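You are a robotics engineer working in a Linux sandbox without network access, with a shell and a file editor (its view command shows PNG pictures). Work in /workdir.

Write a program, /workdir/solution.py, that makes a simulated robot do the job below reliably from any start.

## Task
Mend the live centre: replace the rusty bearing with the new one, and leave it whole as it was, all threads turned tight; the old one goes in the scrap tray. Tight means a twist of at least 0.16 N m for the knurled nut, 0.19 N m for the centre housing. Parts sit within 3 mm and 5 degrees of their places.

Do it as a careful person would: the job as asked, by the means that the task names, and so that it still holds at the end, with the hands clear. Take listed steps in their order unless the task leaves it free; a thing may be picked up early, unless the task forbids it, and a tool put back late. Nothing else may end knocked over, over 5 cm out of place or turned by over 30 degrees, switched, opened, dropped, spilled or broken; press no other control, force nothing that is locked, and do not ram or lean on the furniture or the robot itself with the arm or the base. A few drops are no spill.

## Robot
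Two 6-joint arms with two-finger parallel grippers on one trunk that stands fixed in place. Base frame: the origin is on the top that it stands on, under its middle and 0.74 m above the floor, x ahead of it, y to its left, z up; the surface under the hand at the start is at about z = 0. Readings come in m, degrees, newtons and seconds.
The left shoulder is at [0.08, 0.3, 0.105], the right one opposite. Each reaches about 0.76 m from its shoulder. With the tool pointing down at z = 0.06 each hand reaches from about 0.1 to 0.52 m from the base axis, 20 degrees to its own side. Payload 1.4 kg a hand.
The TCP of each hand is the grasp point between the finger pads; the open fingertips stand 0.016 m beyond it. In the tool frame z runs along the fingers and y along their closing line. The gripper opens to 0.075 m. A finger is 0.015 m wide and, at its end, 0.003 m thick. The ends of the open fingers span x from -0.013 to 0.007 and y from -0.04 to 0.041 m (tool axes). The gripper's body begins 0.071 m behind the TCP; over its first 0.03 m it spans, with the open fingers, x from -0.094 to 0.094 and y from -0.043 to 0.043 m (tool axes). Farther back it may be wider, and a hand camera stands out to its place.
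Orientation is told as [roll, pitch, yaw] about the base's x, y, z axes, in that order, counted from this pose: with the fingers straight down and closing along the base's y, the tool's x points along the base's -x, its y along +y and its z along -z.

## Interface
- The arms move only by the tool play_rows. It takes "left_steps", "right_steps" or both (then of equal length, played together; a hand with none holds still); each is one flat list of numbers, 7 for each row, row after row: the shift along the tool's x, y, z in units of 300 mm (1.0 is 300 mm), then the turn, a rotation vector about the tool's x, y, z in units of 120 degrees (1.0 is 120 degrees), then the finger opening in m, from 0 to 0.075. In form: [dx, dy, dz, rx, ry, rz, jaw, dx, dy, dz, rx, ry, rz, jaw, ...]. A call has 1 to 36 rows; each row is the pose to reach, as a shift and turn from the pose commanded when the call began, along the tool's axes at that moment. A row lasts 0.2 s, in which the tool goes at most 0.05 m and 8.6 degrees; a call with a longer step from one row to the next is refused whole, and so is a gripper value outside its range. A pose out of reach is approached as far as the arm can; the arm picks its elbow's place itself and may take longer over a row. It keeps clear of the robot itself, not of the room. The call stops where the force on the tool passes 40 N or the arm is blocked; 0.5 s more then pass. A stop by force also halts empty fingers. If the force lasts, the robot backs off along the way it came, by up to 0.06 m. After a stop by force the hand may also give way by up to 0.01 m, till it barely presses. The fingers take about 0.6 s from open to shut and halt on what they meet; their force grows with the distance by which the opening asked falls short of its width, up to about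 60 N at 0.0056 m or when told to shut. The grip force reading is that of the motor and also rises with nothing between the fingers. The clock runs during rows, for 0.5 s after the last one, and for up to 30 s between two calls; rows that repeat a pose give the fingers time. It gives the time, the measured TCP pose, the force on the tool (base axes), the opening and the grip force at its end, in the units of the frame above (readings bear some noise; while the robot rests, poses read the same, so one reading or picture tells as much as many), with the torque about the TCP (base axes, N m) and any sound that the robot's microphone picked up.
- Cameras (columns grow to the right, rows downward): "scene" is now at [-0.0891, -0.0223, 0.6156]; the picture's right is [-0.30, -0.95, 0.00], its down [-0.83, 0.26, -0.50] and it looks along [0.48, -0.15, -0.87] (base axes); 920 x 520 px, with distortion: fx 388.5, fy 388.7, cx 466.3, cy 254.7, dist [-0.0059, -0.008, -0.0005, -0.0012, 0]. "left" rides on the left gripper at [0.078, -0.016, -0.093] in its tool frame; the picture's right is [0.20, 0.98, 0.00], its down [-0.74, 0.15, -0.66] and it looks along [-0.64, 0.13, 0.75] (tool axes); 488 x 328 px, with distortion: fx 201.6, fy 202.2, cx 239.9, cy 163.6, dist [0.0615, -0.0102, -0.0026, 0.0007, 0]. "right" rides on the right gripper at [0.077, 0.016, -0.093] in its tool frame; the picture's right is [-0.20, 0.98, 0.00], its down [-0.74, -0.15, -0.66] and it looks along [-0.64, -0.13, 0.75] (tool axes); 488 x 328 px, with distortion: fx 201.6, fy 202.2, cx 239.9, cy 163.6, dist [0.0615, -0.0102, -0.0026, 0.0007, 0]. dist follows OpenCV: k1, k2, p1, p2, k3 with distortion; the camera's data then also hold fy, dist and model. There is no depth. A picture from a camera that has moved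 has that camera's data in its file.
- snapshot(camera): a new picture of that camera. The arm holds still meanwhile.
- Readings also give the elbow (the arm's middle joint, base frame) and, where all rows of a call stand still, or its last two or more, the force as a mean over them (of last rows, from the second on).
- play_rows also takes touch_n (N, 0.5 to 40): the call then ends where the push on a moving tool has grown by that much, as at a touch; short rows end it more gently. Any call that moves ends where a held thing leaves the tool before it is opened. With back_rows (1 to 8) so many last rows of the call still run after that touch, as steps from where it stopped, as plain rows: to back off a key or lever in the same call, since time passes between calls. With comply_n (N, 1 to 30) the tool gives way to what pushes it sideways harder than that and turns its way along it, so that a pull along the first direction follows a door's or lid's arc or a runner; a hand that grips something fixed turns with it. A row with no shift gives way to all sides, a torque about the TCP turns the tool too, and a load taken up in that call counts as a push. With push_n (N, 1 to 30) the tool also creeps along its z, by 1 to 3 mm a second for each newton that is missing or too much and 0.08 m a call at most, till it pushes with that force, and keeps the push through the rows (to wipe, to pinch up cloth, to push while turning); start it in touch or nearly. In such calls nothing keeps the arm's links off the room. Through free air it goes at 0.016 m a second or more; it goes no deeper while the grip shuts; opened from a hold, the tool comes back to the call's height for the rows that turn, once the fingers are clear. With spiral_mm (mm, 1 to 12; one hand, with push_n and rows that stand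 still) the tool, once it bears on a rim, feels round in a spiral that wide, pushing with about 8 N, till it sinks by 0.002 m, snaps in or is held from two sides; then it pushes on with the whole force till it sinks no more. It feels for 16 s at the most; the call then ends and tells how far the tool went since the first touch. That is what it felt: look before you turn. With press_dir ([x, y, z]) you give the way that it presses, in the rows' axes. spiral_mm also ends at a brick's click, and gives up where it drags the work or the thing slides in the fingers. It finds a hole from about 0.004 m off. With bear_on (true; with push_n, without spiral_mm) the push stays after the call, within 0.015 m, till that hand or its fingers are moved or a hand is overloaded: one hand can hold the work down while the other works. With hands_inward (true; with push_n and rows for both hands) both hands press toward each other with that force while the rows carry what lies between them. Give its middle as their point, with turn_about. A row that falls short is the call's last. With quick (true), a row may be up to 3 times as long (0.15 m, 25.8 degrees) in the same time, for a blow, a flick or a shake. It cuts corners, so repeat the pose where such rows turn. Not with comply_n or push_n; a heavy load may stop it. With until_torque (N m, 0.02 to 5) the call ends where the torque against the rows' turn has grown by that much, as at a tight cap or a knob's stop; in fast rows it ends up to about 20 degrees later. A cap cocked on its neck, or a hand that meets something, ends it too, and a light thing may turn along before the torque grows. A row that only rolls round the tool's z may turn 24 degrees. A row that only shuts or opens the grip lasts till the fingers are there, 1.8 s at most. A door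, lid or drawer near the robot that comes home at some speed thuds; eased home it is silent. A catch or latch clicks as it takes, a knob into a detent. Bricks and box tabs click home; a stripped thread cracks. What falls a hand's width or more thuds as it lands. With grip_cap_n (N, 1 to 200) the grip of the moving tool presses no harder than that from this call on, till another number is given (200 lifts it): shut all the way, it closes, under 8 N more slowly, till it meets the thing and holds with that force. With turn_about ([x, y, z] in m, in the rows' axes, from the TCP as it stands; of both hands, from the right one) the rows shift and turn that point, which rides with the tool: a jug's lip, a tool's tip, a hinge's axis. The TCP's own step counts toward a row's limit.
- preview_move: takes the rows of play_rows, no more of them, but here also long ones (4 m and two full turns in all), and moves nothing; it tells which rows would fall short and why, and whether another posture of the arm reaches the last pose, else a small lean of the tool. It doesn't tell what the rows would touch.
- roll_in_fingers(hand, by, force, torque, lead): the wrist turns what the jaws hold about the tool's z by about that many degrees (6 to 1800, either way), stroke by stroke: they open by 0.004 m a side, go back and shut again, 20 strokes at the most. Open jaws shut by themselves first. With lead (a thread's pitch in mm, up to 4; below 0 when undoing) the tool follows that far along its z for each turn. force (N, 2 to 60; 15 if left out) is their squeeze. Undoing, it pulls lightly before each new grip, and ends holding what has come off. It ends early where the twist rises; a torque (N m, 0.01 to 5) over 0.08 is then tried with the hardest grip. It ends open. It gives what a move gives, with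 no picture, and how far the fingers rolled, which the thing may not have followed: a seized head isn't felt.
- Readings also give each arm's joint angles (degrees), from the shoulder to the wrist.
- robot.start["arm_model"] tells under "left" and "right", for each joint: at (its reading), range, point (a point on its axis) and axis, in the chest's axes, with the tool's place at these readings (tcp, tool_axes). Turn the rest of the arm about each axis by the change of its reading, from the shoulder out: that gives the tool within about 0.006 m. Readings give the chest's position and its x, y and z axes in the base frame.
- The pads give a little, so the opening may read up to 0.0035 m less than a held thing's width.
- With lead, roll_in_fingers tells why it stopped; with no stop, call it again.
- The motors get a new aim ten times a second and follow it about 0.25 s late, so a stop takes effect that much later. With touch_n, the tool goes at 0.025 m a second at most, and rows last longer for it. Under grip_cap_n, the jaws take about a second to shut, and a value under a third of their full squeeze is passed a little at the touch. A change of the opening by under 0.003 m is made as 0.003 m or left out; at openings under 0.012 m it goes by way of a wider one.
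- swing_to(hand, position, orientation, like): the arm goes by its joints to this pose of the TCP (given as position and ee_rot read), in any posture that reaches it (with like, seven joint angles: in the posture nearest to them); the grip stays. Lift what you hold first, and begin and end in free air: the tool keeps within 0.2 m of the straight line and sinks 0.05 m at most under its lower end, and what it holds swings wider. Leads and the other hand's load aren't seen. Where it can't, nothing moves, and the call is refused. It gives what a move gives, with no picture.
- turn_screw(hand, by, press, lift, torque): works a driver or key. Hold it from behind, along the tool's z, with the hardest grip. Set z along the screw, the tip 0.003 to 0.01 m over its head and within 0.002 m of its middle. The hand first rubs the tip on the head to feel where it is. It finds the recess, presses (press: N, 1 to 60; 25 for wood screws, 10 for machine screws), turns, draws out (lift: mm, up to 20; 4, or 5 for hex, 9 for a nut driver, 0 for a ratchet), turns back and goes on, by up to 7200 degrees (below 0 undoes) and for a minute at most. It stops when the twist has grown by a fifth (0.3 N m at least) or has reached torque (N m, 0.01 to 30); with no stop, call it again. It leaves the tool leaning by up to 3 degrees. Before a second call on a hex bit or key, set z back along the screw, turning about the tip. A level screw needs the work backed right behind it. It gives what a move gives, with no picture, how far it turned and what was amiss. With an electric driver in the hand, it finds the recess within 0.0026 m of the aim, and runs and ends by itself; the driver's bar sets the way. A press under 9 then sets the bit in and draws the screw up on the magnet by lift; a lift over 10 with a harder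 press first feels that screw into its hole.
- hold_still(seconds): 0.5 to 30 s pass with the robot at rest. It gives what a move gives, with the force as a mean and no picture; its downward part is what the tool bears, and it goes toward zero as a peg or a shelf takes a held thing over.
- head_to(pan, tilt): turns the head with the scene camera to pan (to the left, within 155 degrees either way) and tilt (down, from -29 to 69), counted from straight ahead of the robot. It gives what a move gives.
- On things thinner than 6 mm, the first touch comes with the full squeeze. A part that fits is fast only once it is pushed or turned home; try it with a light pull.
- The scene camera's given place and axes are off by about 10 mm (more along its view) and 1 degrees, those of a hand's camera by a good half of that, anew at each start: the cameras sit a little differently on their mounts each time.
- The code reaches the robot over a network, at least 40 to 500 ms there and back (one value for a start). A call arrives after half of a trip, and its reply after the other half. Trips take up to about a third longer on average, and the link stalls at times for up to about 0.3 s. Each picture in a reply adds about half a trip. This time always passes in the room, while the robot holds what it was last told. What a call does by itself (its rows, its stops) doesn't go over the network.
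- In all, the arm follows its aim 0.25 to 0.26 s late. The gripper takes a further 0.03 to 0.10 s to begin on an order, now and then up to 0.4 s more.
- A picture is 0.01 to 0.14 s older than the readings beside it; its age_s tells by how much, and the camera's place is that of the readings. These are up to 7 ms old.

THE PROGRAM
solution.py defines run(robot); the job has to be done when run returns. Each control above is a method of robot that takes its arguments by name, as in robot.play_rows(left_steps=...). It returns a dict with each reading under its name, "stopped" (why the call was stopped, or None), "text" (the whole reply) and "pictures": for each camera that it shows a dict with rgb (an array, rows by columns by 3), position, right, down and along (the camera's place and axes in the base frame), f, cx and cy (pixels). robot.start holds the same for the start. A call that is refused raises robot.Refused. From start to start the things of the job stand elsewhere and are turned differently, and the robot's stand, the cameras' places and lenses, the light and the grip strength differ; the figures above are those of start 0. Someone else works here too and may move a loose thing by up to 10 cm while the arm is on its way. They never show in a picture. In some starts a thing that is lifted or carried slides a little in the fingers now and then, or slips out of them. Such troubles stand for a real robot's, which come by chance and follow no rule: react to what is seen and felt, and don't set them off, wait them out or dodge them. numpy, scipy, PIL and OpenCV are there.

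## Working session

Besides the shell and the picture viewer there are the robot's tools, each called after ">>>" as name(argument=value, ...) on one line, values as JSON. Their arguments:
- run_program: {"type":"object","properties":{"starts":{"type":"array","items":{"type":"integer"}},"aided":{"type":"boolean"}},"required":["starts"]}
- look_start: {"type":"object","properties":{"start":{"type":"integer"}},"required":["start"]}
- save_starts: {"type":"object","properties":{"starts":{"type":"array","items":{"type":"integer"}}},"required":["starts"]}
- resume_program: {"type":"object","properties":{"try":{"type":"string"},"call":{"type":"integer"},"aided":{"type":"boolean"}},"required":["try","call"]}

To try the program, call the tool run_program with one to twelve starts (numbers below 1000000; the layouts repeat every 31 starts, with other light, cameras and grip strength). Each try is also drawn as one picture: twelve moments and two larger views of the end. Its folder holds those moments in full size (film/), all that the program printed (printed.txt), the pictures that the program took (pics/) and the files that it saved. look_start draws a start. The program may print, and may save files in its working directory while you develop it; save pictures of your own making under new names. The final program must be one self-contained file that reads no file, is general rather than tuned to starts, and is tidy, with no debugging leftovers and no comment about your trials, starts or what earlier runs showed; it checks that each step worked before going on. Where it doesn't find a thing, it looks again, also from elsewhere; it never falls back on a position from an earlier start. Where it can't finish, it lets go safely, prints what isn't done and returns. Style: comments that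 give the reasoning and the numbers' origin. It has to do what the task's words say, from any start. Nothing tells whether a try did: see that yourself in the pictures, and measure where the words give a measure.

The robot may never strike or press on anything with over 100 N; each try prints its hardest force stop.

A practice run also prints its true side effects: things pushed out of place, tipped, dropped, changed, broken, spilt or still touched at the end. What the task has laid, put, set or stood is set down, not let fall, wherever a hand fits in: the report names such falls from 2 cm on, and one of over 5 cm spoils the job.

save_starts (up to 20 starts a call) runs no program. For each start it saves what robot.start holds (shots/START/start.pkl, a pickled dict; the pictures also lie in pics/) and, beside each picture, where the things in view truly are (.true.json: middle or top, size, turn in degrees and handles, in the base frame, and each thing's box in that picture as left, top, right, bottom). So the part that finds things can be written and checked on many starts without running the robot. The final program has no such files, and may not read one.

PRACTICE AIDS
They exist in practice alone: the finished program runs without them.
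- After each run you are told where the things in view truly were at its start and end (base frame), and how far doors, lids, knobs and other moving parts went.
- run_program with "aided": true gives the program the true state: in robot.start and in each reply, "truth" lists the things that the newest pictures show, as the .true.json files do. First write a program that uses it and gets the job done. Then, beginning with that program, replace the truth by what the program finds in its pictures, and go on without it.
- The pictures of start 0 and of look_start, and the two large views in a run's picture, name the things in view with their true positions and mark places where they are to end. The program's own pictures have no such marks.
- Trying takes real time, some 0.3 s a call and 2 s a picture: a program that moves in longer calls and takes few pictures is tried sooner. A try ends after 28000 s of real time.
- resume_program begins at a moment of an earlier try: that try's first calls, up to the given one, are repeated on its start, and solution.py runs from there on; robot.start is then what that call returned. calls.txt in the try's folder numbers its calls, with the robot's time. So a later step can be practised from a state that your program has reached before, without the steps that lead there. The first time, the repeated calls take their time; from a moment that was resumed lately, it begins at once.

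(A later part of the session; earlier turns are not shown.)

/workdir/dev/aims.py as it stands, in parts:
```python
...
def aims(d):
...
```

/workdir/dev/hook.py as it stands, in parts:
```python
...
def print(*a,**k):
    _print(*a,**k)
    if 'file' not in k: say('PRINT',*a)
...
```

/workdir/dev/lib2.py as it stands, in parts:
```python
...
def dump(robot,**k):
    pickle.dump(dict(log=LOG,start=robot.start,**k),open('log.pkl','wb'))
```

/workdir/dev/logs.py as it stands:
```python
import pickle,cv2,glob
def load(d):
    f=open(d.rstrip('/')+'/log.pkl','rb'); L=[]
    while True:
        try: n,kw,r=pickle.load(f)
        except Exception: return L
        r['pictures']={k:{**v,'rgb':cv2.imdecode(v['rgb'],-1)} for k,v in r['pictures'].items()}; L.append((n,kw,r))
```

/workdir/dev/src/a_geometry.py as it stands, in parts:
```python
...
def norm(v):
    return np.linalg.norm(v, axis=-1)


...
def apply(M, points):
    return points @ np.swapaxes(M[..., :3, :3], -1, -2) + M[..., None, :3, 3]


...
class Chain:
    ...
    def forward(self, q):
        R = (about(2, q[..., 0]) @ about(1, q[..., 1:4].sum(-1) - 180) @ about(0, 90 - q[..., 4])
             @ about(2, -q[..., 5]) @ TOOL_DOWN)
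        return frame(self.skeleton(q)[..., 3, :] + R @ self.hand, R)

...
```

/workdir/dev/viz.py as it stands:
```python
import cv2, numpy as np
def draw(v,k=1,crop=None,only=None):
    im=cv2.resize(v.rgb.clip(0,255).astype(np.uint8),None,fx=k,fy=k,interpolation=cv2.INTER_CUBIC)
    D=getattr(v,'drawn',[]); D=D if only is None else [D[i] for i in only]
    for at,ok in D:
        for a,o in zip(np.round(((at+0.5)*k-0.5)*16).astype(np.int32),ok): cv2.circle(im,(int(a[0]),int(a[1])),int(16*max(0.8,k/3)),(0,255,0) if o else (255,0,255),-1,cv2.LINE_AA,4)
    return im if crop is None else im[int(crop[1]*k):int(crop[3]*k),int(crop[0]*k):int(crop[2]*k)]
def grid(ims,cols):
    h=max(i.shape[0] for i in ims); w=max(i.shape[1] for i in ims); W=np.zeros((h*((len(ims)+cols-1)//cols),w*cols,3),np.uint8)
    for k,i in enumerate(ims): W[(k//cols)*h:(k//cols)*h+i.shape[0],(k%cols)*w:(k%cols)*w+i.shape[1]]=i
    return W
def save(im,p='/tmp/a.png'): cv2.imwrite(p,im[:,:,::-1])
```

>>> run_program(starts=[9,14], aided=true)

```text
start 9: the program ran to its end; ended at 559 s after 179 calls; force stops 0; side effects: lc seal is still touched; picture: runs/028_start9/film.png
truly, at the start (base frame, m): new bearing middle [0.135, 0.129, 0.006], turned 16.0 degrees; centre housing middle [0.19, -0.06, 0.124], turned -90.0 degrees; scrap tray middle [0.2, -0.39, 0.013], turned -88.0 degrees; leaflet middle [0.419, -0.011, 0.133], turned -94.0 degrees
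truly, at the end (base frame, m): new bearing middle [0.135, 0.129, 0.006], turned 16.0 degrees; brass sleeve middle [0.19, -0.06, 0.07], turned -89.0 degrees; thrust race middle [0.19, -0.06, 0.083], turned -87.0 degrees; red bearing middle [0.19, -0.06, 0.102], turned -90.0 degrees; green seal middle [0.19, -0.067, 0.147], turned -72.0 degrees; knurled nut middle [0.116, 0.044, 0.006], turned 154.0 degrees; centre housing middle [0.161, -0.537, 0.078], turned 114.0 degrees; rusty bearing middle [0.19, -0.06, 0.058], turned -89.0 degrees; leaflet middle [0.419, -0.011, 0.133], turned -94.0 degrees; scrap tray middle [0.2, -0.39, 0.013], turned -88.0 degrees

start 14: the program ran to its end; ended at 487 s after 180 calls; force stops 0; side effects: lc seal is still touched; picture: runs/028_start14/film.png
truly, at the start (base frame, m): new bearing middle [0.081, 0.091, 0.006], turned -179.0 degrees; centre housing middle [0.19, 0.09, 0.124], turned -90.0 degrees; scrap top [0.2, -0.24, 0.004], turned -88.0 degrees; leaflet middle [0.444, 0.205, 0.133], turned -70.0 degrees; scrap tray middle [0.2, -0.24, 0.013], turned -88.0 degrees
truly, at the end (base frame, m): new bearing middle [0.081, 0.091, 0.006], turned -179.0 degrees; brass sleeve middle [0.19, 0.09, 0.07], turned -89.0 degrees; thrust race middle [0.19, 0.09, 0.083], turned -89.0 degrees; red bearing middle [0.19, 0.09, 0.102], turned -90.0 degrees; green seal middle [0.19, 0.087, 0.145], turned -97.0 degrees; knurled nut middle [0.191, -0.027, 0.006], turned 95.0 degrees; centre housing middle [0.227, 0.433, 0.078], turned -6.0 degrees; rusty bearing middle [0.19, 0.09, 0.058], turned -90.0 degrees; scrap top [0.2, -0.24, 0.004], turned -88.0 degrees; leaflet middle [0.444, 0.205, 0.133],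 turned -70.0 degrees; scrap tray middle [0.2, -0.24, 0.013], turned -88.0 degrees
```

```bash
cd /workdir && for s in 9 14; do echo ==== $s; grep -n -A14 -- '--- TEST' runs/028_start$s/out.txt | grep -E "TEST|FEEL|\['|est-true|T (centre|knurled|green)" | cut -c1-520 | head -70; done
```

```text
==== 9
65:--- TEST centre housing (0, 0)
67-        T centre housing [0.191, -0.061, 0.21] tilt 2 z [0.131, 0.289]
69-        T centre housing [0.191, -0.061, 0.207] tilt 1 z [0.129, 0.286]
71-  held est-true mm [0.7  2.23 4.66] tilt est 1.2 true 1
72-    #33 t=99.8 play_ r n=1 p=[189.6, -55.2, 173.3] e=[-1.9, -37.7, 64.2] F=[0.3, 1.7, -4.0] Tz=0.02 o=0.0228 g=50.7 ['the right tool went since the first touch: [0.0005, 0.0013, -0.0102]']
73-        T centre housing [0.19, -0.062, 0.131] tilt 0 z [0.053, 0.209]
74-  FEEL bottom at [ 2.13  1.3  57.59] None
77-  held est-true mm [1.36 1.02 4.45] tilt est 2.3 true 0
79-        T centre housing [0.192, -0.057, 0.144] tilt 1 z [0.066, 0.222]
82:--- TEST centre housing (5, 0)
84-        T centre housing [0.195, -0.061, 0.215] tilt 1 z [0.136, 0.293]
86-        T centre housing [0.196, -0.06, 0.202] tilt 2 z [0.122, 0.281]
88-  held est-true mm [1.06 2.56 4.32] tilt est 0.2 true 2
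89-    #41 t=116.7 play_ r n=1 p=[193.8, -49.1, 170.7] e=[-0.9, -34.4, 63.2] F=[-0.2, -0.5, -0.3] Tz=0.02 o=0.0226 g=51.3 ['the right tool went since the first touch: [-0.0015, 0.0, -0.011]', 'stopped in row 1 (right hand): it sank and bears again, or is held from two sides; the commanded pose is now the measured one']
90-        T centre housing [0.194, -0.057, 0.129] tilt 3 z [0.05, 0.209]
91-  FEEL bottom at [ 1.87  1.85 54.93] stopped in row 1 (right hand): it sank and bears again, or is held from two sides; the commanded pose is now the measured one
94-  held est-true mm [0.52 0.48 4.85] tilt est 1.1 true 3
96-        T centre housing [0.193, -0.055, 0.14] tilt 3 z [0.061, 0.22]
99:--- TEST centre housing (-4, 4)
101-        T centre housing [0.186, -0.057, 0.214] tilt 1 z [0.135, 0.292]
103-        T centre housing [0.188, -0.055, 0.203] tilt 2 z [0.124, 0.281]
105-  held est-true mm [0.66 1.74 3.72] tilt est 0.5 true 2
106-    #49 t=148.6 play_ r n=1 p=[188.1, -52.3, 171.3] e=[-2.0, -38.7, 62.4] F=[3.3, 2.8, -1.4] Tz=0.01 o=0.0226 g=51.0 ['the right tool went since the first touch: [-0.001, -0.0058, -0.0009]']
107-        T centre housing [0.19, -0.06, 0.129] tilt 0 z [0.051, 0.207]
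108-  FEEL bottom at [ 2.34  5.53 55.25] None
111-  held est-true mm [1.92 2.25 4.74] tilt est 3.5 true 0
113-        T centre housing [0.19, -0.058, 0.137] tilt 1 z [0.059, 0.216]
195:--- TEST knurled nut (0, 0)
197-        T knurled nut [0.186, -0.061, 0.142] tilt 0 z [0.136, 0.148]
199-        T knurled nut [0.185, -0.061, 0.137] tilt 0 z [0.131, 0.143]
201-  held est-true mm [ 4.05  2.49 -2.21] tilt est 0.7 true 0
202-    #88 t=282.5 play_ r n=1 p=[187.7, -54.9, 142.7] e=[2.4, -2.1, 62.6] F=[-0.2, 0.8, 8.0] Tz=0.03 o=0.0286 g=16.7 ['the right tool went since the first touch: [0.0029, -0.0006, 0.0]']
203-        T knurled nut [0.188, -0.062, 0.131] tilt 2 z [0.125, 0.138]
204-  FEEL bottom at [  1.32   0.39 122.46] None
207-  held est-true mm [ 2.73  2.31 -2.01] tilt est 3.1 true 2
209-        T knurled nut [0.189, -0.063, 0.139] tilt 1 z [0.132, 0.145]
212:--- TEST knurled nut (3, 0)
214-        T knurled nut [0.188, -0.06, 0.145] tilt 1 z [0.139, 0.151]
216-        T knurled nut [0.188, -0.06, 0.137] tilt 1 z [0.131, 0.144]
218-  held est-true mm [ 4.19  0.84 -2.28] tilt est 0.7 true 1
219-    #96 t=309.6 play_ r n=1 p=[187.7, -54.5, 142.5] e=[0.2, -2.0, 63.1] F=[-2.6, 1.4, 6.3] Tz=0.0 o=0.0286 g=16.5 ['the right tool went since the first touch: [0.0002, 0.0001, 0.0]']
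220-        T knurled nut [0.187, -0.061, 0.131] tilt 1 z [0.125, 0.137]
221-  FEEL bottom at [  2.04   0.27 122.29] None
224-  held est-true mm [ 3.29  1.44 -2.35] tilt est 0.9 true 1
226-        T knurled nut [0.188, -0.062, 0.139] tilt 1 z [0.132, 0.145]
229:--- TEST knurled nut (0, 3)
231-        T knurled nut [0.183, -0.058, 0.145] tilt 1 z [0.139, 0.151]
233-        T knurled nut [0.183, -0.058, 0.139] tilt 1 z [0.132, 0.145]
235-  held est-true mm [ 4.8   1.71 -3.21] tilt est 0.6 true 1
236-    #104 t=336.5 play_ r n=1 p=[183.7, -51.4, 142.5] e=[-0.5, -0.8, 63.2] F=[-0.5, 0.7, 6.4] Tz=0.06 o=0.0286 g=16.7 ['the right tool went since the first touch: [0.0007, -0.0002, -0.0001]']
237-        T knurled nut [0.184, -0.059, 0.131] tilt 1 z [0.125, 0.137]
238-  FEEL bottom at [ -1.92   2.78 122.14] None
241-  held est-true mm [ 3.42  1.79 -2.47] tilt est 1.6 true 1
243-        T knurled nut [0.185, -0.06, 0.138] tilt 1 z [0.131, 0.144]
246:--- TEST knurled nut (-3, -1)
248-        T knurled nut [0.183, -0.062, 0.143] tilt 1 z [0.137, 0.149]
250-        T knurled nut [0.182, -0.063, 0.137] tilt 1 z [0.13, 0.143]
252-  held est-true mm [ 4.16  2.19 -2.17] tilt est 1.1 true 1
253-    #112 t=363.6 play_ r n=1 p=[181.5, -54.6, 142.5] e=[-0.3, -2.6, 63.1] F=[1.9, -0.6, 6.9] Tz=0.03 o=0.0286 g=16.8 ['the right tool went since the first touch: [0.0017, -0.0004, -0.0001]']
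254-        T knurled nut [0.184, -0.063, 0.131] tilt 2 z [0.124, 0.137]
255-  FEEL bottom at [ -4.07   0.06 122.03] None
258-  held est-true mm [ 2.68  2.34 -2.44] tilt est 0.1 true 2
260-        T knurled nut [0.185, -0.064, 0.136] tilt 2 z [0.13, 0.143]
263:--- TEST knurled nut (1, -4)
265-        T knurled nut [0.187, -0.065, 0.145] tilt 1 z [0.138, 0.151]
267-        T knurled nut [0.186, -0.065, 0.136] tilt 1 z [0.13, 0.143]
269-  held est-true mm [ 4.05  1.55 -2.1 ] tilt est 0.7 true 1
270-    #120 t=390.6 play_ r n=1 p=[187.0, -59.3, 142.3] e=[2.5, -2.2, 62.9] F=[-2.0, 1.3, 6.4] Tz=-0.04 o=0.0286 g=16.4 ['the right tool went since the first touch: [0.0005, 0.0002, 0.0]']
271-        T knurled nut [0.186, -0.065, 0.131] tilt 3 z [0.124, 0.138]
272-  FEEL bottom at [  0.51  -4.09 122.21] None
==== 14
66:--- TEST centre housing (0, 0)
68-        T centre housing [0.188, 0.088, 0.21] tilt 2 z [0.131, 0.289]
70-        T centre housing [0.187, 0.089, 0.207] tilt 1 z [0.129, 0.285]
73-  held est-true mm [3.2  0.08 4.39] tilt est 1.5 true 1
75-        T centre housing [0.19, 0.09, 0.129] tilt 0 z [0.051, 0.207]
76-  FEEL bottom at [ 5.46 -0.99 55.6 ] None
79-  held est-true mm [3.74 0.56 4.69] tilt est 2.5 true 0
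84:--- TEST centre housing (5, 0)
86-        T centre housing [0.193, 0.088, 0.213] tilt 1 z [0.134, 0.291]
88-        T centre housing [0.193, 0.087, 0.206] tilt 1 z [0.127, 0.284]
90-  held est-true mm [ 4.04 -0.55  4.72] tilt est 1.3 true 1
91-    #41 t=116.5 play_ l n=1 p=[191.3, 79.3, 173.1] e=[3.5, -37.5, -63.9] F=[2.6, -2.1, -3.6] Tz=-0.08 o=0.0227 g=52.0 ['the left tool went since the first touch: [-0.0002, 0.0001, 0.0]']
92-        T centre housing [0.19, 0.09, 0.129] tilt 0 z [0.051, 0.207]
93-  FEEL bottom at [ 5.58 -2.55 56.1 ] None
96-  held est-true mm [ 3.8  -0.82  5.23] tilt est 2.9 true 0
98-        T centre housing [0.191, 0.089, 0.139] tilt 1 z [0.061, 0.218]
101:--- TEST centre housing (-4, 4)
103-        T centre housing [0.184, 0.095, 0.212] tilt 1 z [0.133, 0.29]
105-        T centre housing [0.184, 0.095, 0.206] tilt 3 z [0.126, 0.285]
107-  held est-true mm [ 4.3  -2.9   4.39] tilt est 0.6 true 3
108-    #49 t=140.6 play_ l n=1 p=[183.8, 75.1, 250.8] e=[3.6, -39.5, -62.8] F=[4.2, -1.1, 1.1] Tz=-0.02 o=0.0227 g=52.2 ['the left tool went since the first touch: [-0.0013, -0.0065, 0.001]']
109-        T centre housing [0.182, 0.09, 0.207] tilt 7 z [0.126, 0.288]
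110-  FEEL bottom at [  0.25 -10.92 133.81] None
113-  held est-true mm [ 6.38 -6.69  5.44] tilt est 5.0 true 7
115-        T centre housing [0.184, 0.082, 0.222] tilt 5 z [0.142, 0.302]
192:--- TEST knurled nut (0, 0)
194-        T knurled nut [0.189, 0.091, 0.143] tilt 0 z [0.137, 0.15]
196-        T knurled nut [0.189, 0.091, 0.136] tilt 1 z [0.13, 0.142]
198-  held est-true mm [ 2.72 -2.79 -0.59] tilt est 0.4 true 1
199-    #89 t=258.7 play_ l n=1 p=[189.9, 82.5, 141.8] e=[-0.9, -6.0, -62.0] F=[-1.1, -2.6, 7.2] Tz=0.08 o=0.0288 g=16.1 ['the left tool went since the first touch: [0.0009, -0.0007, -0.0027]']
200-        T knurled nut [0.19, 0.09, 0.13] tilt 0 z [0.124, 0.136]
201-  FEEL bottom at [  2.29  -0.77 121.96] None
204-  held est-true mm [ 2.89 -2.35 -1.83] tilt est 4.9 true 0
206-        T knurled nut [0.188, 0.089, 0.138] tilt 0 z [0.132, 0.145]
209:--- TEST knurled nut (3, 0)
211-        T knurled nut [0.192, 0.093, 0.144] tilt 5 z [0.136, 0.151]
213-        T knurled nut [0.192, 0.093, 0.136] tilt 5 z [0.128, 0.143]
215-  held est-true mm [ 1.65 -3.31 -2.38] tilt est 0.4 true 5
216-    #97 t=282.9 play_ l n=1 p=[192.6, 83.9, 142.6] e=[-1.1, -2.1, -63.3] F=[-0.5, 1.8, 5.6] Tz=0.03 o=0.0286 g=19.9 ['the left tool went since the first touch: [0.0012, 0.0006, -0.0004]']
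217-        T knurled nut [0.193, 0.094, 0.131] tilt 4 z [0.124, 0.139]
218-  FEEL bottom at [  4.31   1.6  123.15] None
221-  held est-true mm [ 1.58 -2.71 -1.69] tilt est 1.5 true 4
223-        T knurled nut [0.189, 0.091, 0.139] tilt 4 z [0.132, 0.146]
226:--- TEST knurled nut (0, 3)
228-        T knurled nut [0.188, 0.095, 0.142] tilt 5 z [0.135, 0.15]
230-        T knurled nut [0.188, 0.094, 0.135] tilt 5 z [0.127, 0.142]
232-  held est-true mm [ 1.93 -2.46 -2.05] tilt est 0.6 true 5
233-    #105 t=306.9 play_ l n=1 p=[188.8, 84.9, 143.3] e=[-0.2, -3.6, -63.1] F=[-0.3, -0.7, 5.8] Tz=0.04 o=0.0286 g=20.4 ['the left tool went since the first touch: [0.0005, -0.0004, -0.0005]']
234-        T knurled nut [0.188, 0.094, 0.131] tilt 2 z [0.125, 0.138]
235-  FEEL bottom at [  1.07   2.67 123.42] None
238-  held est-true mm [ 2.86 -2.59 -1.21] tilt est 2.2 true 2
240-        T knurled nut [0.186, 0.091, 0.138] tilt 2 z [0.131, 0.145]
243:--- TEST knurled nut (-3, -1)
245-        T knurled nut [0.186, 0.092, 0.144] tilt 4 z [0.137, 0.152]
247-        T knurled nut [0.186, 0.091, 0.138] tilt 4 z [0.131, 0.145]
249-  held est-true mm [ 0.99 -2.76 -2.31] tilt est 0.5 true 4
250-    #113 t=330.8 play_ l n=1 p=[187.0, 82.7, 143.0] e=[-1.8, -2.4, -62.9] F=[0.1, 1.5, 5.8] Tz=-0.05 o=0.0286 g=20.8 ['the left tool went since the first touch: [0.0006, -0.0001, -0.0002]']
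251-        T knurled nut [0.186, 0.092, 0.132] tilt 3 z [0.124, 0.139]
252-  FEEL bottom at [ -1.56   0.48 123.41] None
255-  held est-true mm [ 2.38 -2.48 -2.46] tilt est 2.2 true 3
257-        T knurled nut [0.184, 0.089, 0.141] tilt 3 z [0.134, 0.148]
260:--- TEST knurled nut (1, -4)
262-        T knurled nut [0.189, 0.088, 0.145] tilt 4 z [0.138, 0.152]
264-        T knurled nut [0.19, 0.087, 0.139] tilt 4 z [0.131, 0.146]
266-  held est-true mm [ 1.95 -2.93 -2.76] tilt est 0.5 true 4
267-    #121 t=354.8 play_ l n=1 p=[193.1, 81.8, 138.0] e=[-2.9, 0.8, -62.6] F=[-6.7, -1.4, 0.5] Tz=0.02 o=0.0286 g=20.7 ['the left tool went since the first touch: [0.001, 0.0023, -0.0038]']
268-        T knurled nut [0.19, 0.09, 0.13] tilt 0 z [0.124, 0.136]
269-  FEEL bottom at [  3.82   0.12 118.75] None
272-  held est-true mm [ 2.57 -1.63 -5.02] tilt est 4.3 true 0
274-        T knurled nut [0.188, 0.088, 0.136] tilt 1 z [0.13, 0.142]
```

```bash
cd /workdir && for s in 9 14; do echo ==== $s; grep -v -E "stroke turned|play_ . n=2[0-9]" runs/028_start$s/out.txt | awk '/TEST knurled nut \(0, 0\)/{exit} {print}' | grep -E "fingers|fixture|mounted|held|grasp|T knurled" | cut -c1-220; done; cat dev/aims.py
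```

```text
==== 9
  fingers left [0.97: o0.97 c0.95 t1.00] [0.0004, 0.0014, 0.0033, 0.0002, 0.0008, 0.0107]
  fingers right [0.99: o0.99 c0.99 t1.00] [-0.0041, -0.0015, -0.0042, 0.0008, -0.0019, -0.0033]
  fixture [1.00: o1.00 c1.00 t0.95] [0.1903, -0.0595, 0.0002, 0.0242] 
  fixture [1.00: o1.00 c1.00 t0.95] [0.1901, -0.0596, 0.0003, 0.0195] 
  fixture [1.00: o1.00 c0.99 t0.85]  [-0.15  0.77  0.46  1.66 -0.69  2.77  9.8  -4.04  6.16 -0.08 -0.6 ] shift [ 3.35 -7.54  4.22 -2.92 -2.16]
  fixture [1.00: o1.00 c1.00 t0.73]  [-0.02  0.77  0.44  0.96 -0.88  2.53  8.78 -5.73  4.67 -0.13 -0.61] shift [-0.58  1.52 -2.1   0.39  0.67]
  mounted centre housing [0.60: o0.60 c0.73 t0.84] [0.1904, -0.0605, 0.0467, 0.0] tint [-0.94 -0.09 -0.02]
  held centre housing [0.92: o0.92 c0.86 t0.72] [0.0017, 0.0004, 0.0029, -0.0013, -0.0212, -0.0] tint [-0.8  -0.11 -0.03]
  grasp [62.8   0.4  94.34] level at 33.5
  held est-true mm [2.37 1.21 4.95] tilt est 2.8 true 1
  held est-true mm [0.7  2.23 4.66] tilt est 1.2 true 1
  held est-true mm [1.36 1.02 4.45] tilt est 2.3 true 0
  held est-true mm [1.06 2.56 4.32] tilt est 0.2 true 2
    #41 t=116.7 play_ r n=1 p=[193.8, -49.1, 170.7] e=[-0.9, -34.4, 63.2] F=[-0.2, -0.5, -0.3] Tz=0.02 o=0.0226 g=51.3 ['the right tool went since the first touch: [-0.0015, 0.0, -0.011]', 'stopped in row 1 (right hand):
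  FEEL bottom at [ 1.87  1.85 54.93] stopped in row 1 (right hand): it sank and bears again, or is held from two sides; the commanded pose is now the measured one
  held est-true mm [0.52 0.48 4.85] tilt est 1.1 true 3
  held est-true mm [0.66 1.74 3.72] tilt est 0.5 true 2
  held est-true mm [1.92 2.25 4.74] tilt est 3.5 true 0
  held centre housing [0.88: o0.88 c0.85 t0.82] [-0.0026, -0.0004, -0.0005, -0.0002, 0.0074, 0.0] tint [-1.16 -0.07 -0.05]
  grasp [65.28  0.03 93.29] level at 33.9
  held est-true mm [ 4.37 -7.58  4.16] tilt est 1.0 true 2
        T knurled nut [0.19, -0.06, 0.121] tilt 0 z [0.115, 0.127]
  fixture [1.00: o1.00 c1.00 t0.82]  [-0.22  0.72  0.4   0.98 -1.    2.47  9.19 -5.72  4.06 -0.13 -0.61] shift [ 1.   -0.2  -0.2  -0.14  0.08]
  mounted knurled nut [0.82: o0.82 c0.96 t0.97] [0.1912, -0.059, 0.1141, -0.0] tint [-1.02 -0.37 -0.08]
        T knurled nut [0.19, -0.06, 0.123] tilt 0 z [0.117, 0.129]
        T knurled nut [0.19, -0.06, 0.125] tilt 0 z [0.119, 0.131]
        T knurled nut [0.19, -0.06, 0.127] tilt 0 z [0.121, 0.133]
        T knurled nut [0.19, -0.06, 0.129] tilt 0 z [0.123, 0.135]
        T knurled nut [0.19, -0.06, 0.13] tilt 2 z [0.124, 0.137]
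        T knurled nut [0.19, -0.06, 0.13] tilt 0 z [0.124, 0.136]
  fixture [1.00: o1.00 c1.00 t0.82]  [-0.25  0.65  0.39  1.09 -0.82  2.5   9.31 -5.74  3.79 -0.12 -0.62] shift [ 0.49 -0.75  0.18 -0.07 -0.02]
  mounted knurled nut [0.79: o0.79 c0.98 t0.97] [0.1908, -0.0596, 0.1236, -0.0] tint [-1.   -0.36 -0.09]
        T knurled nut [0.19, -0.059, 0.137] tilt 0 z [0.131, 0.143]
        T knurled nut [0.189, -0.061, 0.141] tilt 0 z [0.135, 0.147]
  fixture [1.00: o1.00 c0.99 t0.74]  [-0.31  0.8   0.37  0.88 -0.99  2.41  9.37 -5.35  3.96 -0.14 -0.61] shift [ 0.4   1.46 -0.71  0.03  0.08]
  held knurled nut [0.86: o0.86 c0.92 t0.89] [0.0004, -0.0002, -0.002, 0.0, 0.0141, -0.0] tint [-1.23 -0.37 -0.08]
  grasp [-3.15 -0.23 20.78] level at 0.5
  held est-true mm [ 1.74  1.24 -0.84] tilt est 1.1 true 0
==== 14
  fingers left [0.93: o0.93 c0.94 t1.00] [0.0048, -0.0043, -0.0053, -0.0012, 0.0041, -0.0004]
  fingers right [0.97: o0.97 c0.96 t1.00] [-0.0053, 0.0008, 0.0064, -0.0001, 0.0012, -0.0007]
  fixture [1.00: o1.00 c0.99 t0.97] [0.1907, 0.0899, -0.0006, -0.2089] 
  fixture [1.00: o1.00 c0.98 t0.93] [0.1906, 0.0897, -0.0004, -0.2863] 
  fixture [0.94: o0.94 c1.00 t0.88]  [-0.11  0.61  0.44  1.87  0.02 -4.23  9.56  4.82  4.12 -0.31 -0.66] shift [-0.67 11.13  2.96  4.04 -2.28]
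  fixture [1.00: o1.00 c1.00 t0.76]  [-0.14  0.65  0.46  1.21  0.05 -3.9   9.05  6.9   2.19 -0.23 -0.7 ] shift [ 0.83 -0.47 -2.9  -0.37  0.55]
  mounted centre housing [0.71: o0.71 c0.79 t0.86] [0.1907, 0.0905, 0.0472, 0.0] tint [-0.94 -0.11 -0.03]
        T knurled nut [0.19, 0.09, 0.121] tilt 0 z [0.115, 0.127]
  held centre housing [0.88: o0.88 c0.87 t0.76] [0.0013, 0.0001, 0.0035, 0.0022, -0.0243, 0.0] tint [-0.88 -0.13 -0.05]
  grasp [63.61  0.11 94.62] level at 33.2
  held est-true mm [ 2.43 -0.52  4.38] tilt est 3.1 true 1
  held est-true mm [3.2  0.08 4.39] tilt est 1.5 true 1
  held est-true mm [3.74 0.56 4.69] tilt est 2.5 true 0
  held est-true mm [ 4.04 -0.55  4.72] tilt est 1.3 true 1
  held est-true mm [ 3.8  -0.82  5.23] tilt est 2.9 true 0
  held est-true mm [ 4.3  -2.9   4.39] tilt est 0.6 true 3
  held est-true mm [ 6.38 -6.69  5.44] tilt est 5.0 true 7
  held centre housing [0.76: o0.76 c0.85 t0.86] [-0.0188, 0.0004, -0.0001, 0.0005, 0.1681, -0.0] tint [-0.99 -0.15 -0.04]
  grasp [79.43  0.5  84.41] level at 42.9
  held est-true mm [1.07 7.64 2.67] tilt est 8.9 true 11
  fixture [1.00: o1.00 c1.00 t0.81]  [-0.18  0.64  0.4   1.2   0.11 -3.89  8.89  7.13  1.84 -0.21 -0.7 ] shift [-0.36 -0.21 -0.17 -0.05  0.06]
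  mounted knurled nut [0.85: o0.85 c0.96 t0.94] [0.1916, 0.0893, 0.1149, 0.0] tint [-1.13 -0.37 -0.09]
        T knurled nut [0.19, 0.09, 0.123] tilt 0 z [0.117, 0.129]
        T knurled nut [0.19, 0.09, 0.125] tilt 0 z [0.119, 0.131]
        T knurled nut [0.19, 0.09, 0.127] tilt 0 z [0.121, 0.133]
        T knurled nut [0.19, 0.09, 0.129] tilt 0 z [0.123, 0.135]
  fixture [1.00: o1.00 c1.00 t0.81]  [ 0.01  0.61  0.37  1.08 -0.03 -4.08  9.16  7.16  1.33 -0.2  -0.71] shift [ 1.54  0.   -0.35  0.38  0.19]
  mounted knurled nut [0.76: o0.76 c0.96 t0.95] [0.1916, 0.0897, 0.1241, 0.0] tint [-1.11 -0.37 -0.09]
        T knurled nut [0.187, 0.088, 0.138] tilt 0 z [0.132, 0.144]
        T knurled nut [0.189, 0.086, 0.146] tilt 1 z [0.14, 0.152]
  fixture [1.00: o1.00 c1.00 t0.98]  [-0.18  0.63  0.31  0.96  0.18 -3.87  8.96  7.03  1.5  -0.19 -0.7 ] shift [-0.97 -1.4   0.18 -0.42  0.08]
  held knurled nut [0.83: o0.83 c0.94 t0.95] [0.0025, 0.0004, -0.0011, -0.0001, -0.0043, -0.0] tint [-1.1  -0.37 -0.09]
  grasp [-2.21  0.37 20.39] level at 0.1
  held est-true mm [ 3.19 -0.95 -1.24] tilt est 0.6 true 0
"""aims(dir): yields (k, side, q_before, aims(rows x 6), q_after, reply, kw)"""
import sys,builtins; sys.path[:0]=['/workdir/dev','/workdir/dev/src']
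from logs import load
builtins.say=lambda *a:None
from g_job import *
np.set_printoptions(precision=2,suppress=True,linewidth=200)
def aims(d):
    L=load(d)
    class R: start=L[0][2]
    A={s:Arm(R,s) for s in('left','right')}; M={}; k=0
    for name,kw,r in L[1:]:
        if 'refused' in r: continue
        k+=1
        if name=='swing_to':
            s=kw['hand']; M[s]=frame(np.array(kw['position']),Rotation.from_euler('xyz',kw['orientation'],degrees=True).as_matrix()@TOOL_DOWN); A[s].read(r)
        if name=='play_rows':
            s='left' if 'left_steps' in kw else 'right'; a=A[s]; rows=np.array(kw[s+'_steps']).reshape(-1,7); q0=a.q.copy(); a0=a.chain.joints(M[s])
            Ms=M[s]@nudge(np.c_[rows[:,:3]*.3,rows[:,3:6]*np.radians(120)]); a.read(r); M[s]=Ms[-1]
            if 'commanded pose is now' in r['text']: M[s]=a.chain.forward(a.q)
            yield k,a,q0,a0,a.chain.joints(Ms),a.q.copy(),r,kw
if __name__=='__main__':
    for k,a,q0,a0,am,q,r,kw in aims(sys.argv[1]):
        if int(sys.argv[2])<=k<=int(sys.argv[3]): print(k,len(am),'dq',q-q0,'daim',am[-1]-a0,'lead',am[-1]-q,'Fz',a.force[2])
```

```bash
cd /workdir && grep -n -E "===|snapshot|held est|stage|touch|PRINT" runs/026_start14/out.txt | awk '/new bearing: mount/{f=1} f' | cut -c1-140 | head -130; cat /tmp/w/show.py
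```

```text
373:=== new bearing: mount
377:    #180 snapshot left
382:  touch: over 4.8 depth 5 side [-0.61 -4.09]
387:=== new bearing: mount
391:    #187 snapshot left
395:  held est-true mm [0.01 0.9  2.31] tilt est 1.1 true 0
399:    #189 snapshot left
403:  held est-true mm [0.08 1.03 2.69] tilt est 0.5 true 2
408:  held est-true mm [-1.24  0.92  1.99] tilt est 0.2 true 2
411:  stage 0.117 residual [0.1  0.25 2.38]
414:  stage 0.095 residual [-0.32  1.34 -0.79]
417:  stage 0.073 residual [-1.32  0.49  1.39]
420:  touch: over 1.7 depth 5 side [0.28 1.99]
423:    #199 snapshot left
426:=== new bearing: mount
427:=== brass spacer: mount
430:    #201 snapshot left
435:  touch: over 2.3 depth 5 side [ 1.06 -0.52]
440:=== brass spacer: mount
444:    #208 snapshot left
448:  held est-true mm [ 1.39 -0.06 -0.24] tilt est 0.8 true 1
452:    #210 snapshot left
456:  held est-true mm [ 1.12 -0.1  -0.15] tilt est 1.9 true 1
461:  held est-true mm [ 1.29  1.08 -0.27] tilt est 1.7 true 0
464:  stage 0.117 residual [-1.77  3.08  7.31]
465:PRINT The brass spacer did not go on; trying again.
471:    #217 snapshot left
475:  held est-true mm [ 1.14 -0.9  -0.38] tilt est 3.6 true 2
478:    #219 snapshot left
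482:  held est-true mm [ 2.18 -0.47 -0.17] tilt est 1.2 true 1
488:  held est-true mm [ 1.48 -0.28 -0.69] tilt est 0.7 true 2
491:  stage 0.117 residual [-1.21  1.97  7.62]
492:PRINT The brass spacer did not go on; trying again.
497:    #226 snapshot left
501:  held est-true mm [ 1.86 -1.1  -1.21] tilt est 1.4 true 1
504:  held est-true mm [ 3.72 -0.08 -1.55] tilt est 0.7 true 2
507:  stage 0.117 residual [ 0.14 -0.22  0.1 ]
510:  stage 0.095 residual [ 0.49 -0.25  0.72]
513:  stage 0.073 residual [ 0.57 -0.13 -0.87]
516:  touch: over -0.7 depth 5 side [ 0.63 -0.38]
520:    #234 snapshot left
523:=== brass spacer: mount
524:=== thrust race: mount
527:    #236 snapshot left
533:  touch: over 1.7 depth 5 side [-1.54  0.54]
537:=== thrust race: mount
541:    #244 snapshot left
545:  held est-true mm [ 1.33 -0.15  0.02] tilt est 1.2 true 1
549:    #246 snapshot left
553:  held est-true mm [ 1.59 -1.25 -1.06] tilt est 0.5 true 1
558:  held est-true mm [1.59 1.11 0.24] tilt est 0.9 true 0
561:  stage 0.117 residual [-2.21  2.41  7.06]
562:PRINT The thrust race did not go on; trying again.
568:    #253 snapshot left
572:  held est-true mm [ 1.42 -1.32 -0.27] tilt est 2.5 true 2
579:  held est-true mm [ 4.49 -0.61 -0.33] tilt est 2.7 true 1
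582:  stage 0.117 residual [-2.11  2.04  4.16]
585:  stage 0.095 residual [ 2.23 -0.33  8.96]
586:PRINT The thrust race did not go on; trying again.
592:    #261 snapshot left
596:  held est-true mm [-0.01  2.18  2.87] tilt est 3.2 true 11
603:  held est-true mm [0.91 3.16 3.2 ] tilt est 2.8 true 10
606:  stage 0.117 residual [-1.33  0.03  1.68]
609:  stage 0.095 residual [-0.67  1.65  3.89]
612:  touch: over 2.0 depth 5 side [-0.73  1.13]
616:    #270 snapshot left
619:=== thrust race: mount
620:=== distance ring: mount
623:    #272 snapshot left
627:  touch: over 1.0 depth 5 side [-2.38  0.31]
631:=== distance ring: mount
635:    #278 snapshot left
639:  held est-true mm [ 2.   -1.02 -0.25] tilt est 0.1 true 1
645:  held est-true mm [ 2.22  0.14 -0.56] tilt est 0.1 true 1
648:  stage 0.117 residual [-1.91  3.53  6.83]
649:PRINT The distance ring did not go on; trying again.
654:    #285 snapshot left
658:  held est-true mm [ 1.78 -1.06 -0.34] tilt est 0.2 true 3
665:  held est-true mm [ 2.85  0.85 -0.31] tilt est 0.2 true 3
668:  stage 0.117 residual [0.17 0.26 0.64]
671:  stage 0.095 residual [ 1.78 -0.72  0.75]
674:  touch: over 0.5 depth 5 side [ 0.54 -1.41]
678:    #294 snapshot left
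681:=== distance ring: mount
682:=== red bearing: mount
685:    #296 snapshot left
691:  touch: over 1.6 depth 5 side [-0.5   0.75]
696:=== red bearing: mount
700:    #304 snapshot left
704:  held est-true mm [1.01 0.07 0.56] tilt est 0.9 true 1
708:    #306 snapshot left
712:  held est-true mm [ 1.67 -0.14  0.01] tilt est 0.6 true 0
717:  held est-true mm [1.38 1.26 1.69] tilt est 0.3 true 0
720:  stage 0.117 residual [0.03 0.65 2.12]
723:  touch: over 0.4 depth 5 side [0.11 0.43]
726:    #314 snapshot left
729:=== red bearing: mount
730:=== green seal: mount
733:    #316 snapshot left
738:  touch: over 0.6 depth 5 side [-1.23  0.03]
742:=== green seal: mount
746:    #323 snapshot left
750:  held est-true mm [ 1.85 -0.44 -0.98] tilt est 0.5 true 0
756:  held est-true mm [ 2.61  0.13 -0.4 ] tilt est 0.4 true 0
759:  stage 0.117 residual [-1.2  3.   7. ]
760:PRINT The green seal did not go on; trying again.
766:    #330 snapshot left
770:  held est-true mm [ 2.22 -0.16 -0.47] tilt est 2.1 true 3
776:  held est-true mm [3.79 0.63 0.49] tilt est 1.3 true 2
779:  stage 0.117 residual [-2.51  1.61  7.32]
780:PRINT The green seal did not go on; trying again.
785:    #337 snapshot left
789:  held est-true mm [ 1.9  -0.6  -0.15] tilt est 3.0 true 5
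795:  held est-true mm [ 2.27 -0.78 -0.12] tilt est 2.3 true 4
798:  stage 0.117 residual [-0.42  0.77  0.35]
801:  touch: over -0.4 depth 5 side [0.46 0.41]
804:    #345 snapshot left
807:=== green seal: mount
808:=== knurled nut: mount
811:    #347 snapshot left
815:  touch: over 2.8 depth 5 side [-0.67  1.27]
819:=== knurled nut: mount
823:    #353 snapshot left
827:  held est-true mm [ 2.17 -0.35 -1.29] tilt est 1.4 true 1
831:    #355 snapshot left
835:  held est-true mm [ 2.34 -0.8  -0.38] tilt est 1.4 true 1
838:    #357 snapshot left
842:  held est-true mm [ 2.8  -0.48 -1.01] tilt est 1.9 true 1
847:  held est-true mm [3.14 0.66 0.12] tilt est 1.7 true 1
850:  touch: over 0.1 depth 5 side [-1.41  1.72]
import sys; sys.path.insert(0,'/workdir/dev')
from dset import *
import collections
S=pickle.load(open(sys.argv[1],'rb')); want=sys.argv[2].split(','); kinds=sys.argv[3].split(','); N=int(sys.argv[4]); ims=collections.defaultdict(list); done=set()
for s,p,foot,kind,d in cases(S):
    if not any(w in p.name for w in want) or kind not in kinds or (p.name,kind,s['run']) in done or len(ims[p.name,kind])>=N: continue
    if kind=='loose' and d>0.16: continue
    v=view_of(s); v.drawn=[]
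    if kind=='loose' and not v.shows(v.project(foot+circle(p.radius,p.height,8))).all(): continue
    done.add((p.name,kind,s['run']))
    sh=p.shape(TABLE if kind=='loose' else ANY,kind=='mounted')
    m=match(v,sh,standing(v),[*foot,0],[.004,.004,.002,1] if kind!='mounted' else [.002,.002,.003,1],gap=2.5,tries=1000)
    c=v.project(foot[None]+p.height/2*UP)[0].astype(int); c=np.clip(c,38,[488-38,328-38])
    im=np.ascontiguousarray(viz.draw(v,3,crop=(c[0]-38,c[1]-38,c[0]+38,c[1]+38)))
    ims[p.name,kind].append(cv2.putText(im,f'{kind[0]} o{m.outline:.2f} c{m.contrast:.2f} t{m.colour:.2f}',(2,12),0,.45,(255,255,0)))
out=[]
for k in sorted(ims): out+=ims[k]+[np.zeros((228,228,3),np.uint8)]*(N-len(ims[k]))
viz.save(viz.grid(out,N))
```

```bash
cd /workdir && cat > /tmp/w/snaps.py <<'EOF'
"""snaps.py dir k1,k2,.. [x0 y0 x1 y1 scale cols]: crops of raw snapshots by call number"""
import sys; sys.path[:0]=['/workdir/dev']
from logs import load
import viz,cv2,numpy as np
L=[l for l in load(sys.argv[1]) if 'refused' not in l[2]]
a=[int(x) for x in sys.argv[3:]] or [130,60,350,260,2,4]
ims=[]
for k in map(int,sys.argv[2].split(',')):
    p=list(L[k][2]['pictures'].values())[0]['rgb'][a[1]:a[3],a[0]:a[2]]
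    ims.append(cv2.putText(cv2.resize(p,None,fx=a[4],fy=a[4],interpolation=cv2.INTER_CUBIC),str(k),(3,14),0,.5,(255,0,0)))
viz.save(viz.grid(ims,a[5]))
EOF
python3 /tmp/w/snaps.py runs/026_start14 187,189,199,210,246,278,294,306,323,345,353,355 150 90 340 290 2 4
```

```text
(no output)
```

View /tmp/a.png

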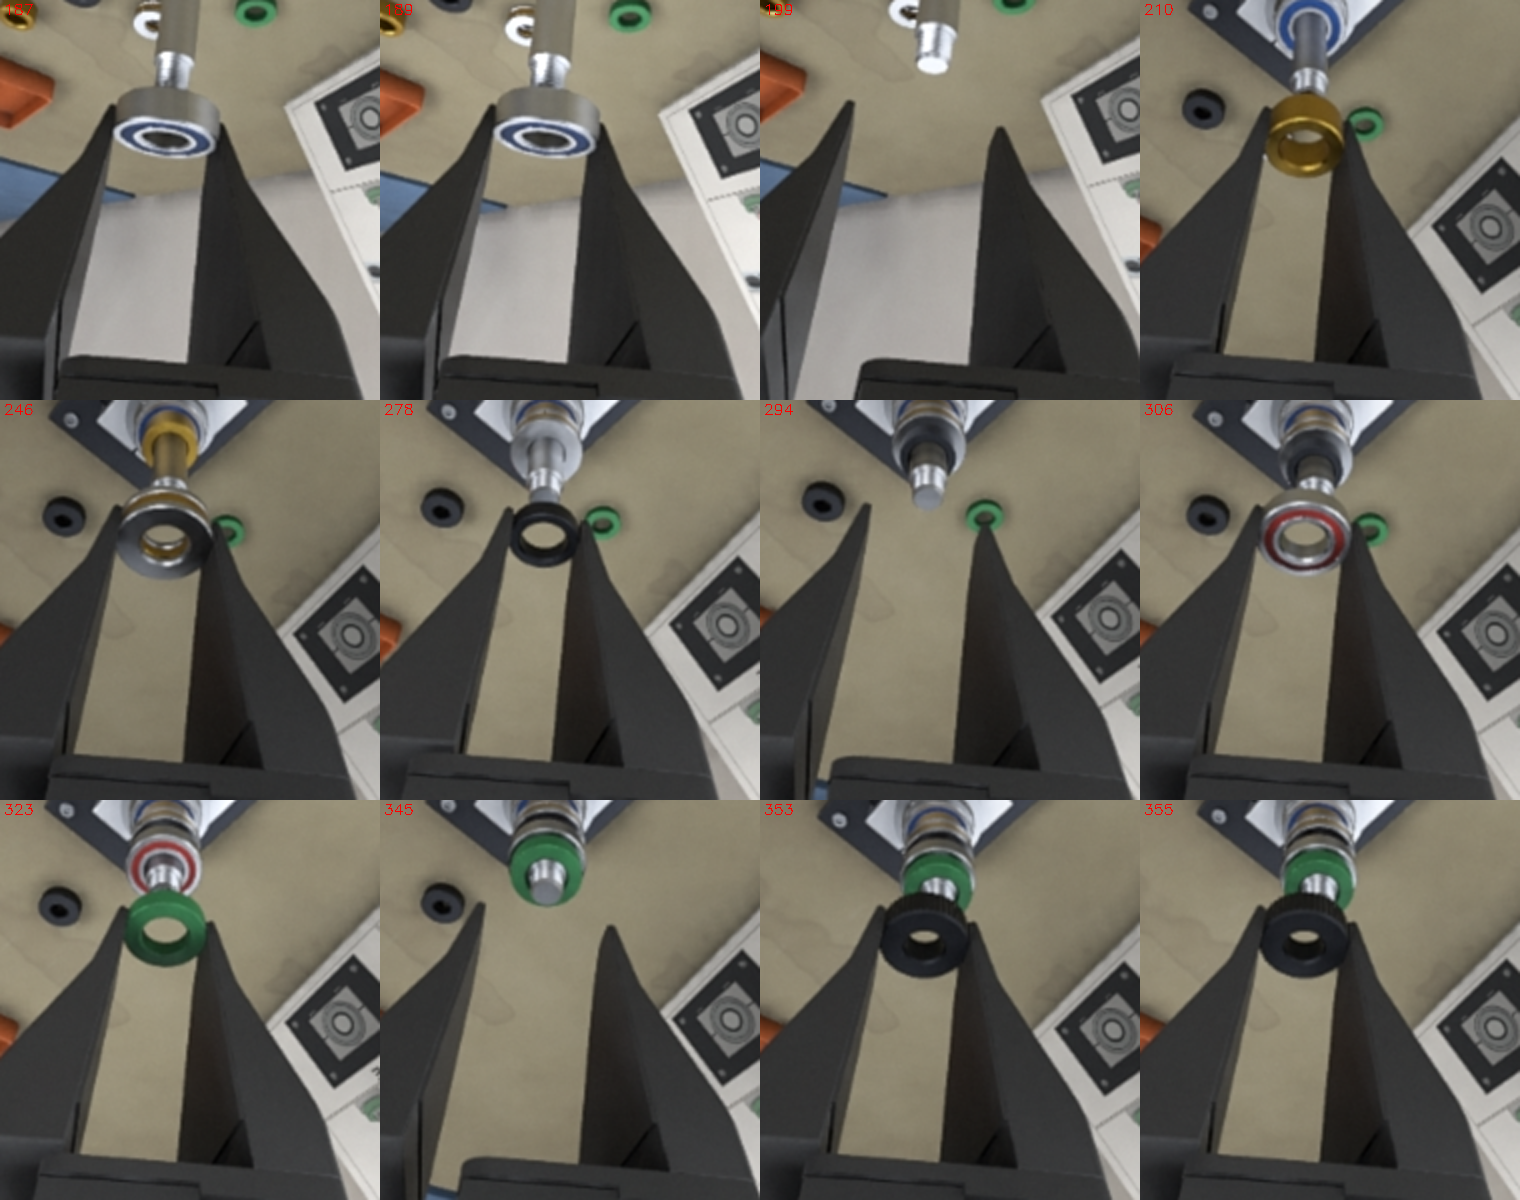

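```bash
cd /workdir && cat > /tmp/w/hyst.py <<'EOF'
import sys,glob; sys.path[:0]=['/workdir/dev']
from aims import *
rows=[]
for d in sorted(glob.glob('runs/02[4568]_start*')):
    try: G=list(aims(d))
    except Exception as e: print(d,e); continue
    ep=None; cur=[]
    for k,a,q0,a0,am,q,r,kw in G:
        pass
    ep=[]; last=None; way=np.zeros(6)
    for k,a,q0,a0,am,q,r,kw in aims(d):
        M=a.chain.forward(q); 
        held=None
        if a.squeeze>10 and a.opening>0.02 and a.opening<0.04:
            for t in r.get('truth') or []:
                if 'centre' in t and 'housing' not in t['name'] and norm(np.array(t['centre'])-M[:3,3])<0.03 and t['foot_top_z'][0]>0.1275 and t['foot_top_z'][0]<0.16: held=t
        key=(held['name'],held['tilt']//3) if held else None
        if held and (not ep or ep[-1]['name']==held['name'] and k-ep[-1]['k']<=3):
            ep.append(dict(name=held['name'],k=k,q=q,lead=am[-1]-q,true=np.array(held['centre']),tilt=held['tilt'],chain=a.chain,side=a.side,d=d))
        elif held or (ep and k-ep[-1]['k']>3):
            if len(ep)>=3: rows.append(ep)
            ep=[dict(name=held['name'],k=k,q=q,lead=am[-1]-q,true=np.array(held['centre']),tilt=held['tilt'],chain=a.chain,side=a.side,d=d)] if held else []
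    if len(ep)>=3: rows.append(ep)
import pickle; pickle.dump(rows,open('/tmp/w/hyst.pkl','wb'))
print(len(rows),sum(map(len,rows)))
EOF
python3 /tmp/w/hyst.py
cat > /tmp/w/hyst2.py <<'EOF'
import sys,pickle; sys.path[:0]=['/workdir/dev']
from aims import *
rows=pickle.load(open('/tmp/w/hyst.pkl','rb'))
for name,f in [('lin',lambda l:l),('sign',np.sign),('tanh.5',lambda l:np.tanh(l/.5)),('tanh1',lambda l:np.tanh(l/1))]:
    X=[];Y=[]
    for ep in rows:
        x=[];y=[]
        for s in ep:
            P=apply(s['chain'].forward(s['q']+np.r_[np.zeros((1,6)),0.01*np.eye(6)]),np.array([[0,0,0.013]]))[:,0]
            J=(P[1:]-P[0]).T/0.01
            x.append(J*f(s['lead'])); y.append(s['true']-P[0])
        x=np.array(x);y=np.array(y)
        X.append(np.diff(x,axis=0).reshape(-1,6)); Y.append(np.diff(y,axis=0).ravel())
    X=np.vstack(X)[:,:5];Y=np.concatenate(Y); w=np.ones(len(Y))
    for _ in range(5):
        c=np.linalg.lstsq(X*w[:,None],Y*w,rcond=None)[0]; r=Y-X@c; w=1/np.sqrt(1+(r/0.001)**2)
    print(name,c,'rms before',Y.reshape(-1,3).std(0)*1000,'after',r.reshape(-1,3).std(0)*1000,'mad',np.median(np.abs(r))*1480, len(Y)//3)
EOF
python3 /tmp/w/hyst2.py
```

```text
38 242
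lin [-0.49 -0.07 -0.03 -0.13 -0.16] rms before [1.12 1.27 0.64] after [0.54 0.85 0.48] mad 0.5422971876393015 204
sign [-0.16 -0.07 -0.02 -0.12 -0.15] rms before [1.12 1.27 0.64] after [0.54 0.89 0.49] mad 0.5560692020956656 204
tanh.5 [-0.31 -0.07 -0.03 -0.13 -0.15] rms before [1.12 1.27 0.64] after [0.5  0.86 0.49] mad 0.5348460459182912 204
tanh1 [-0.53 -0.09 -0.04 -0.17 -0.2 ] rms before [1.12 1.27 0.64] after [0.52 0.85 0.48] mad 0.5425069712020547 204
```

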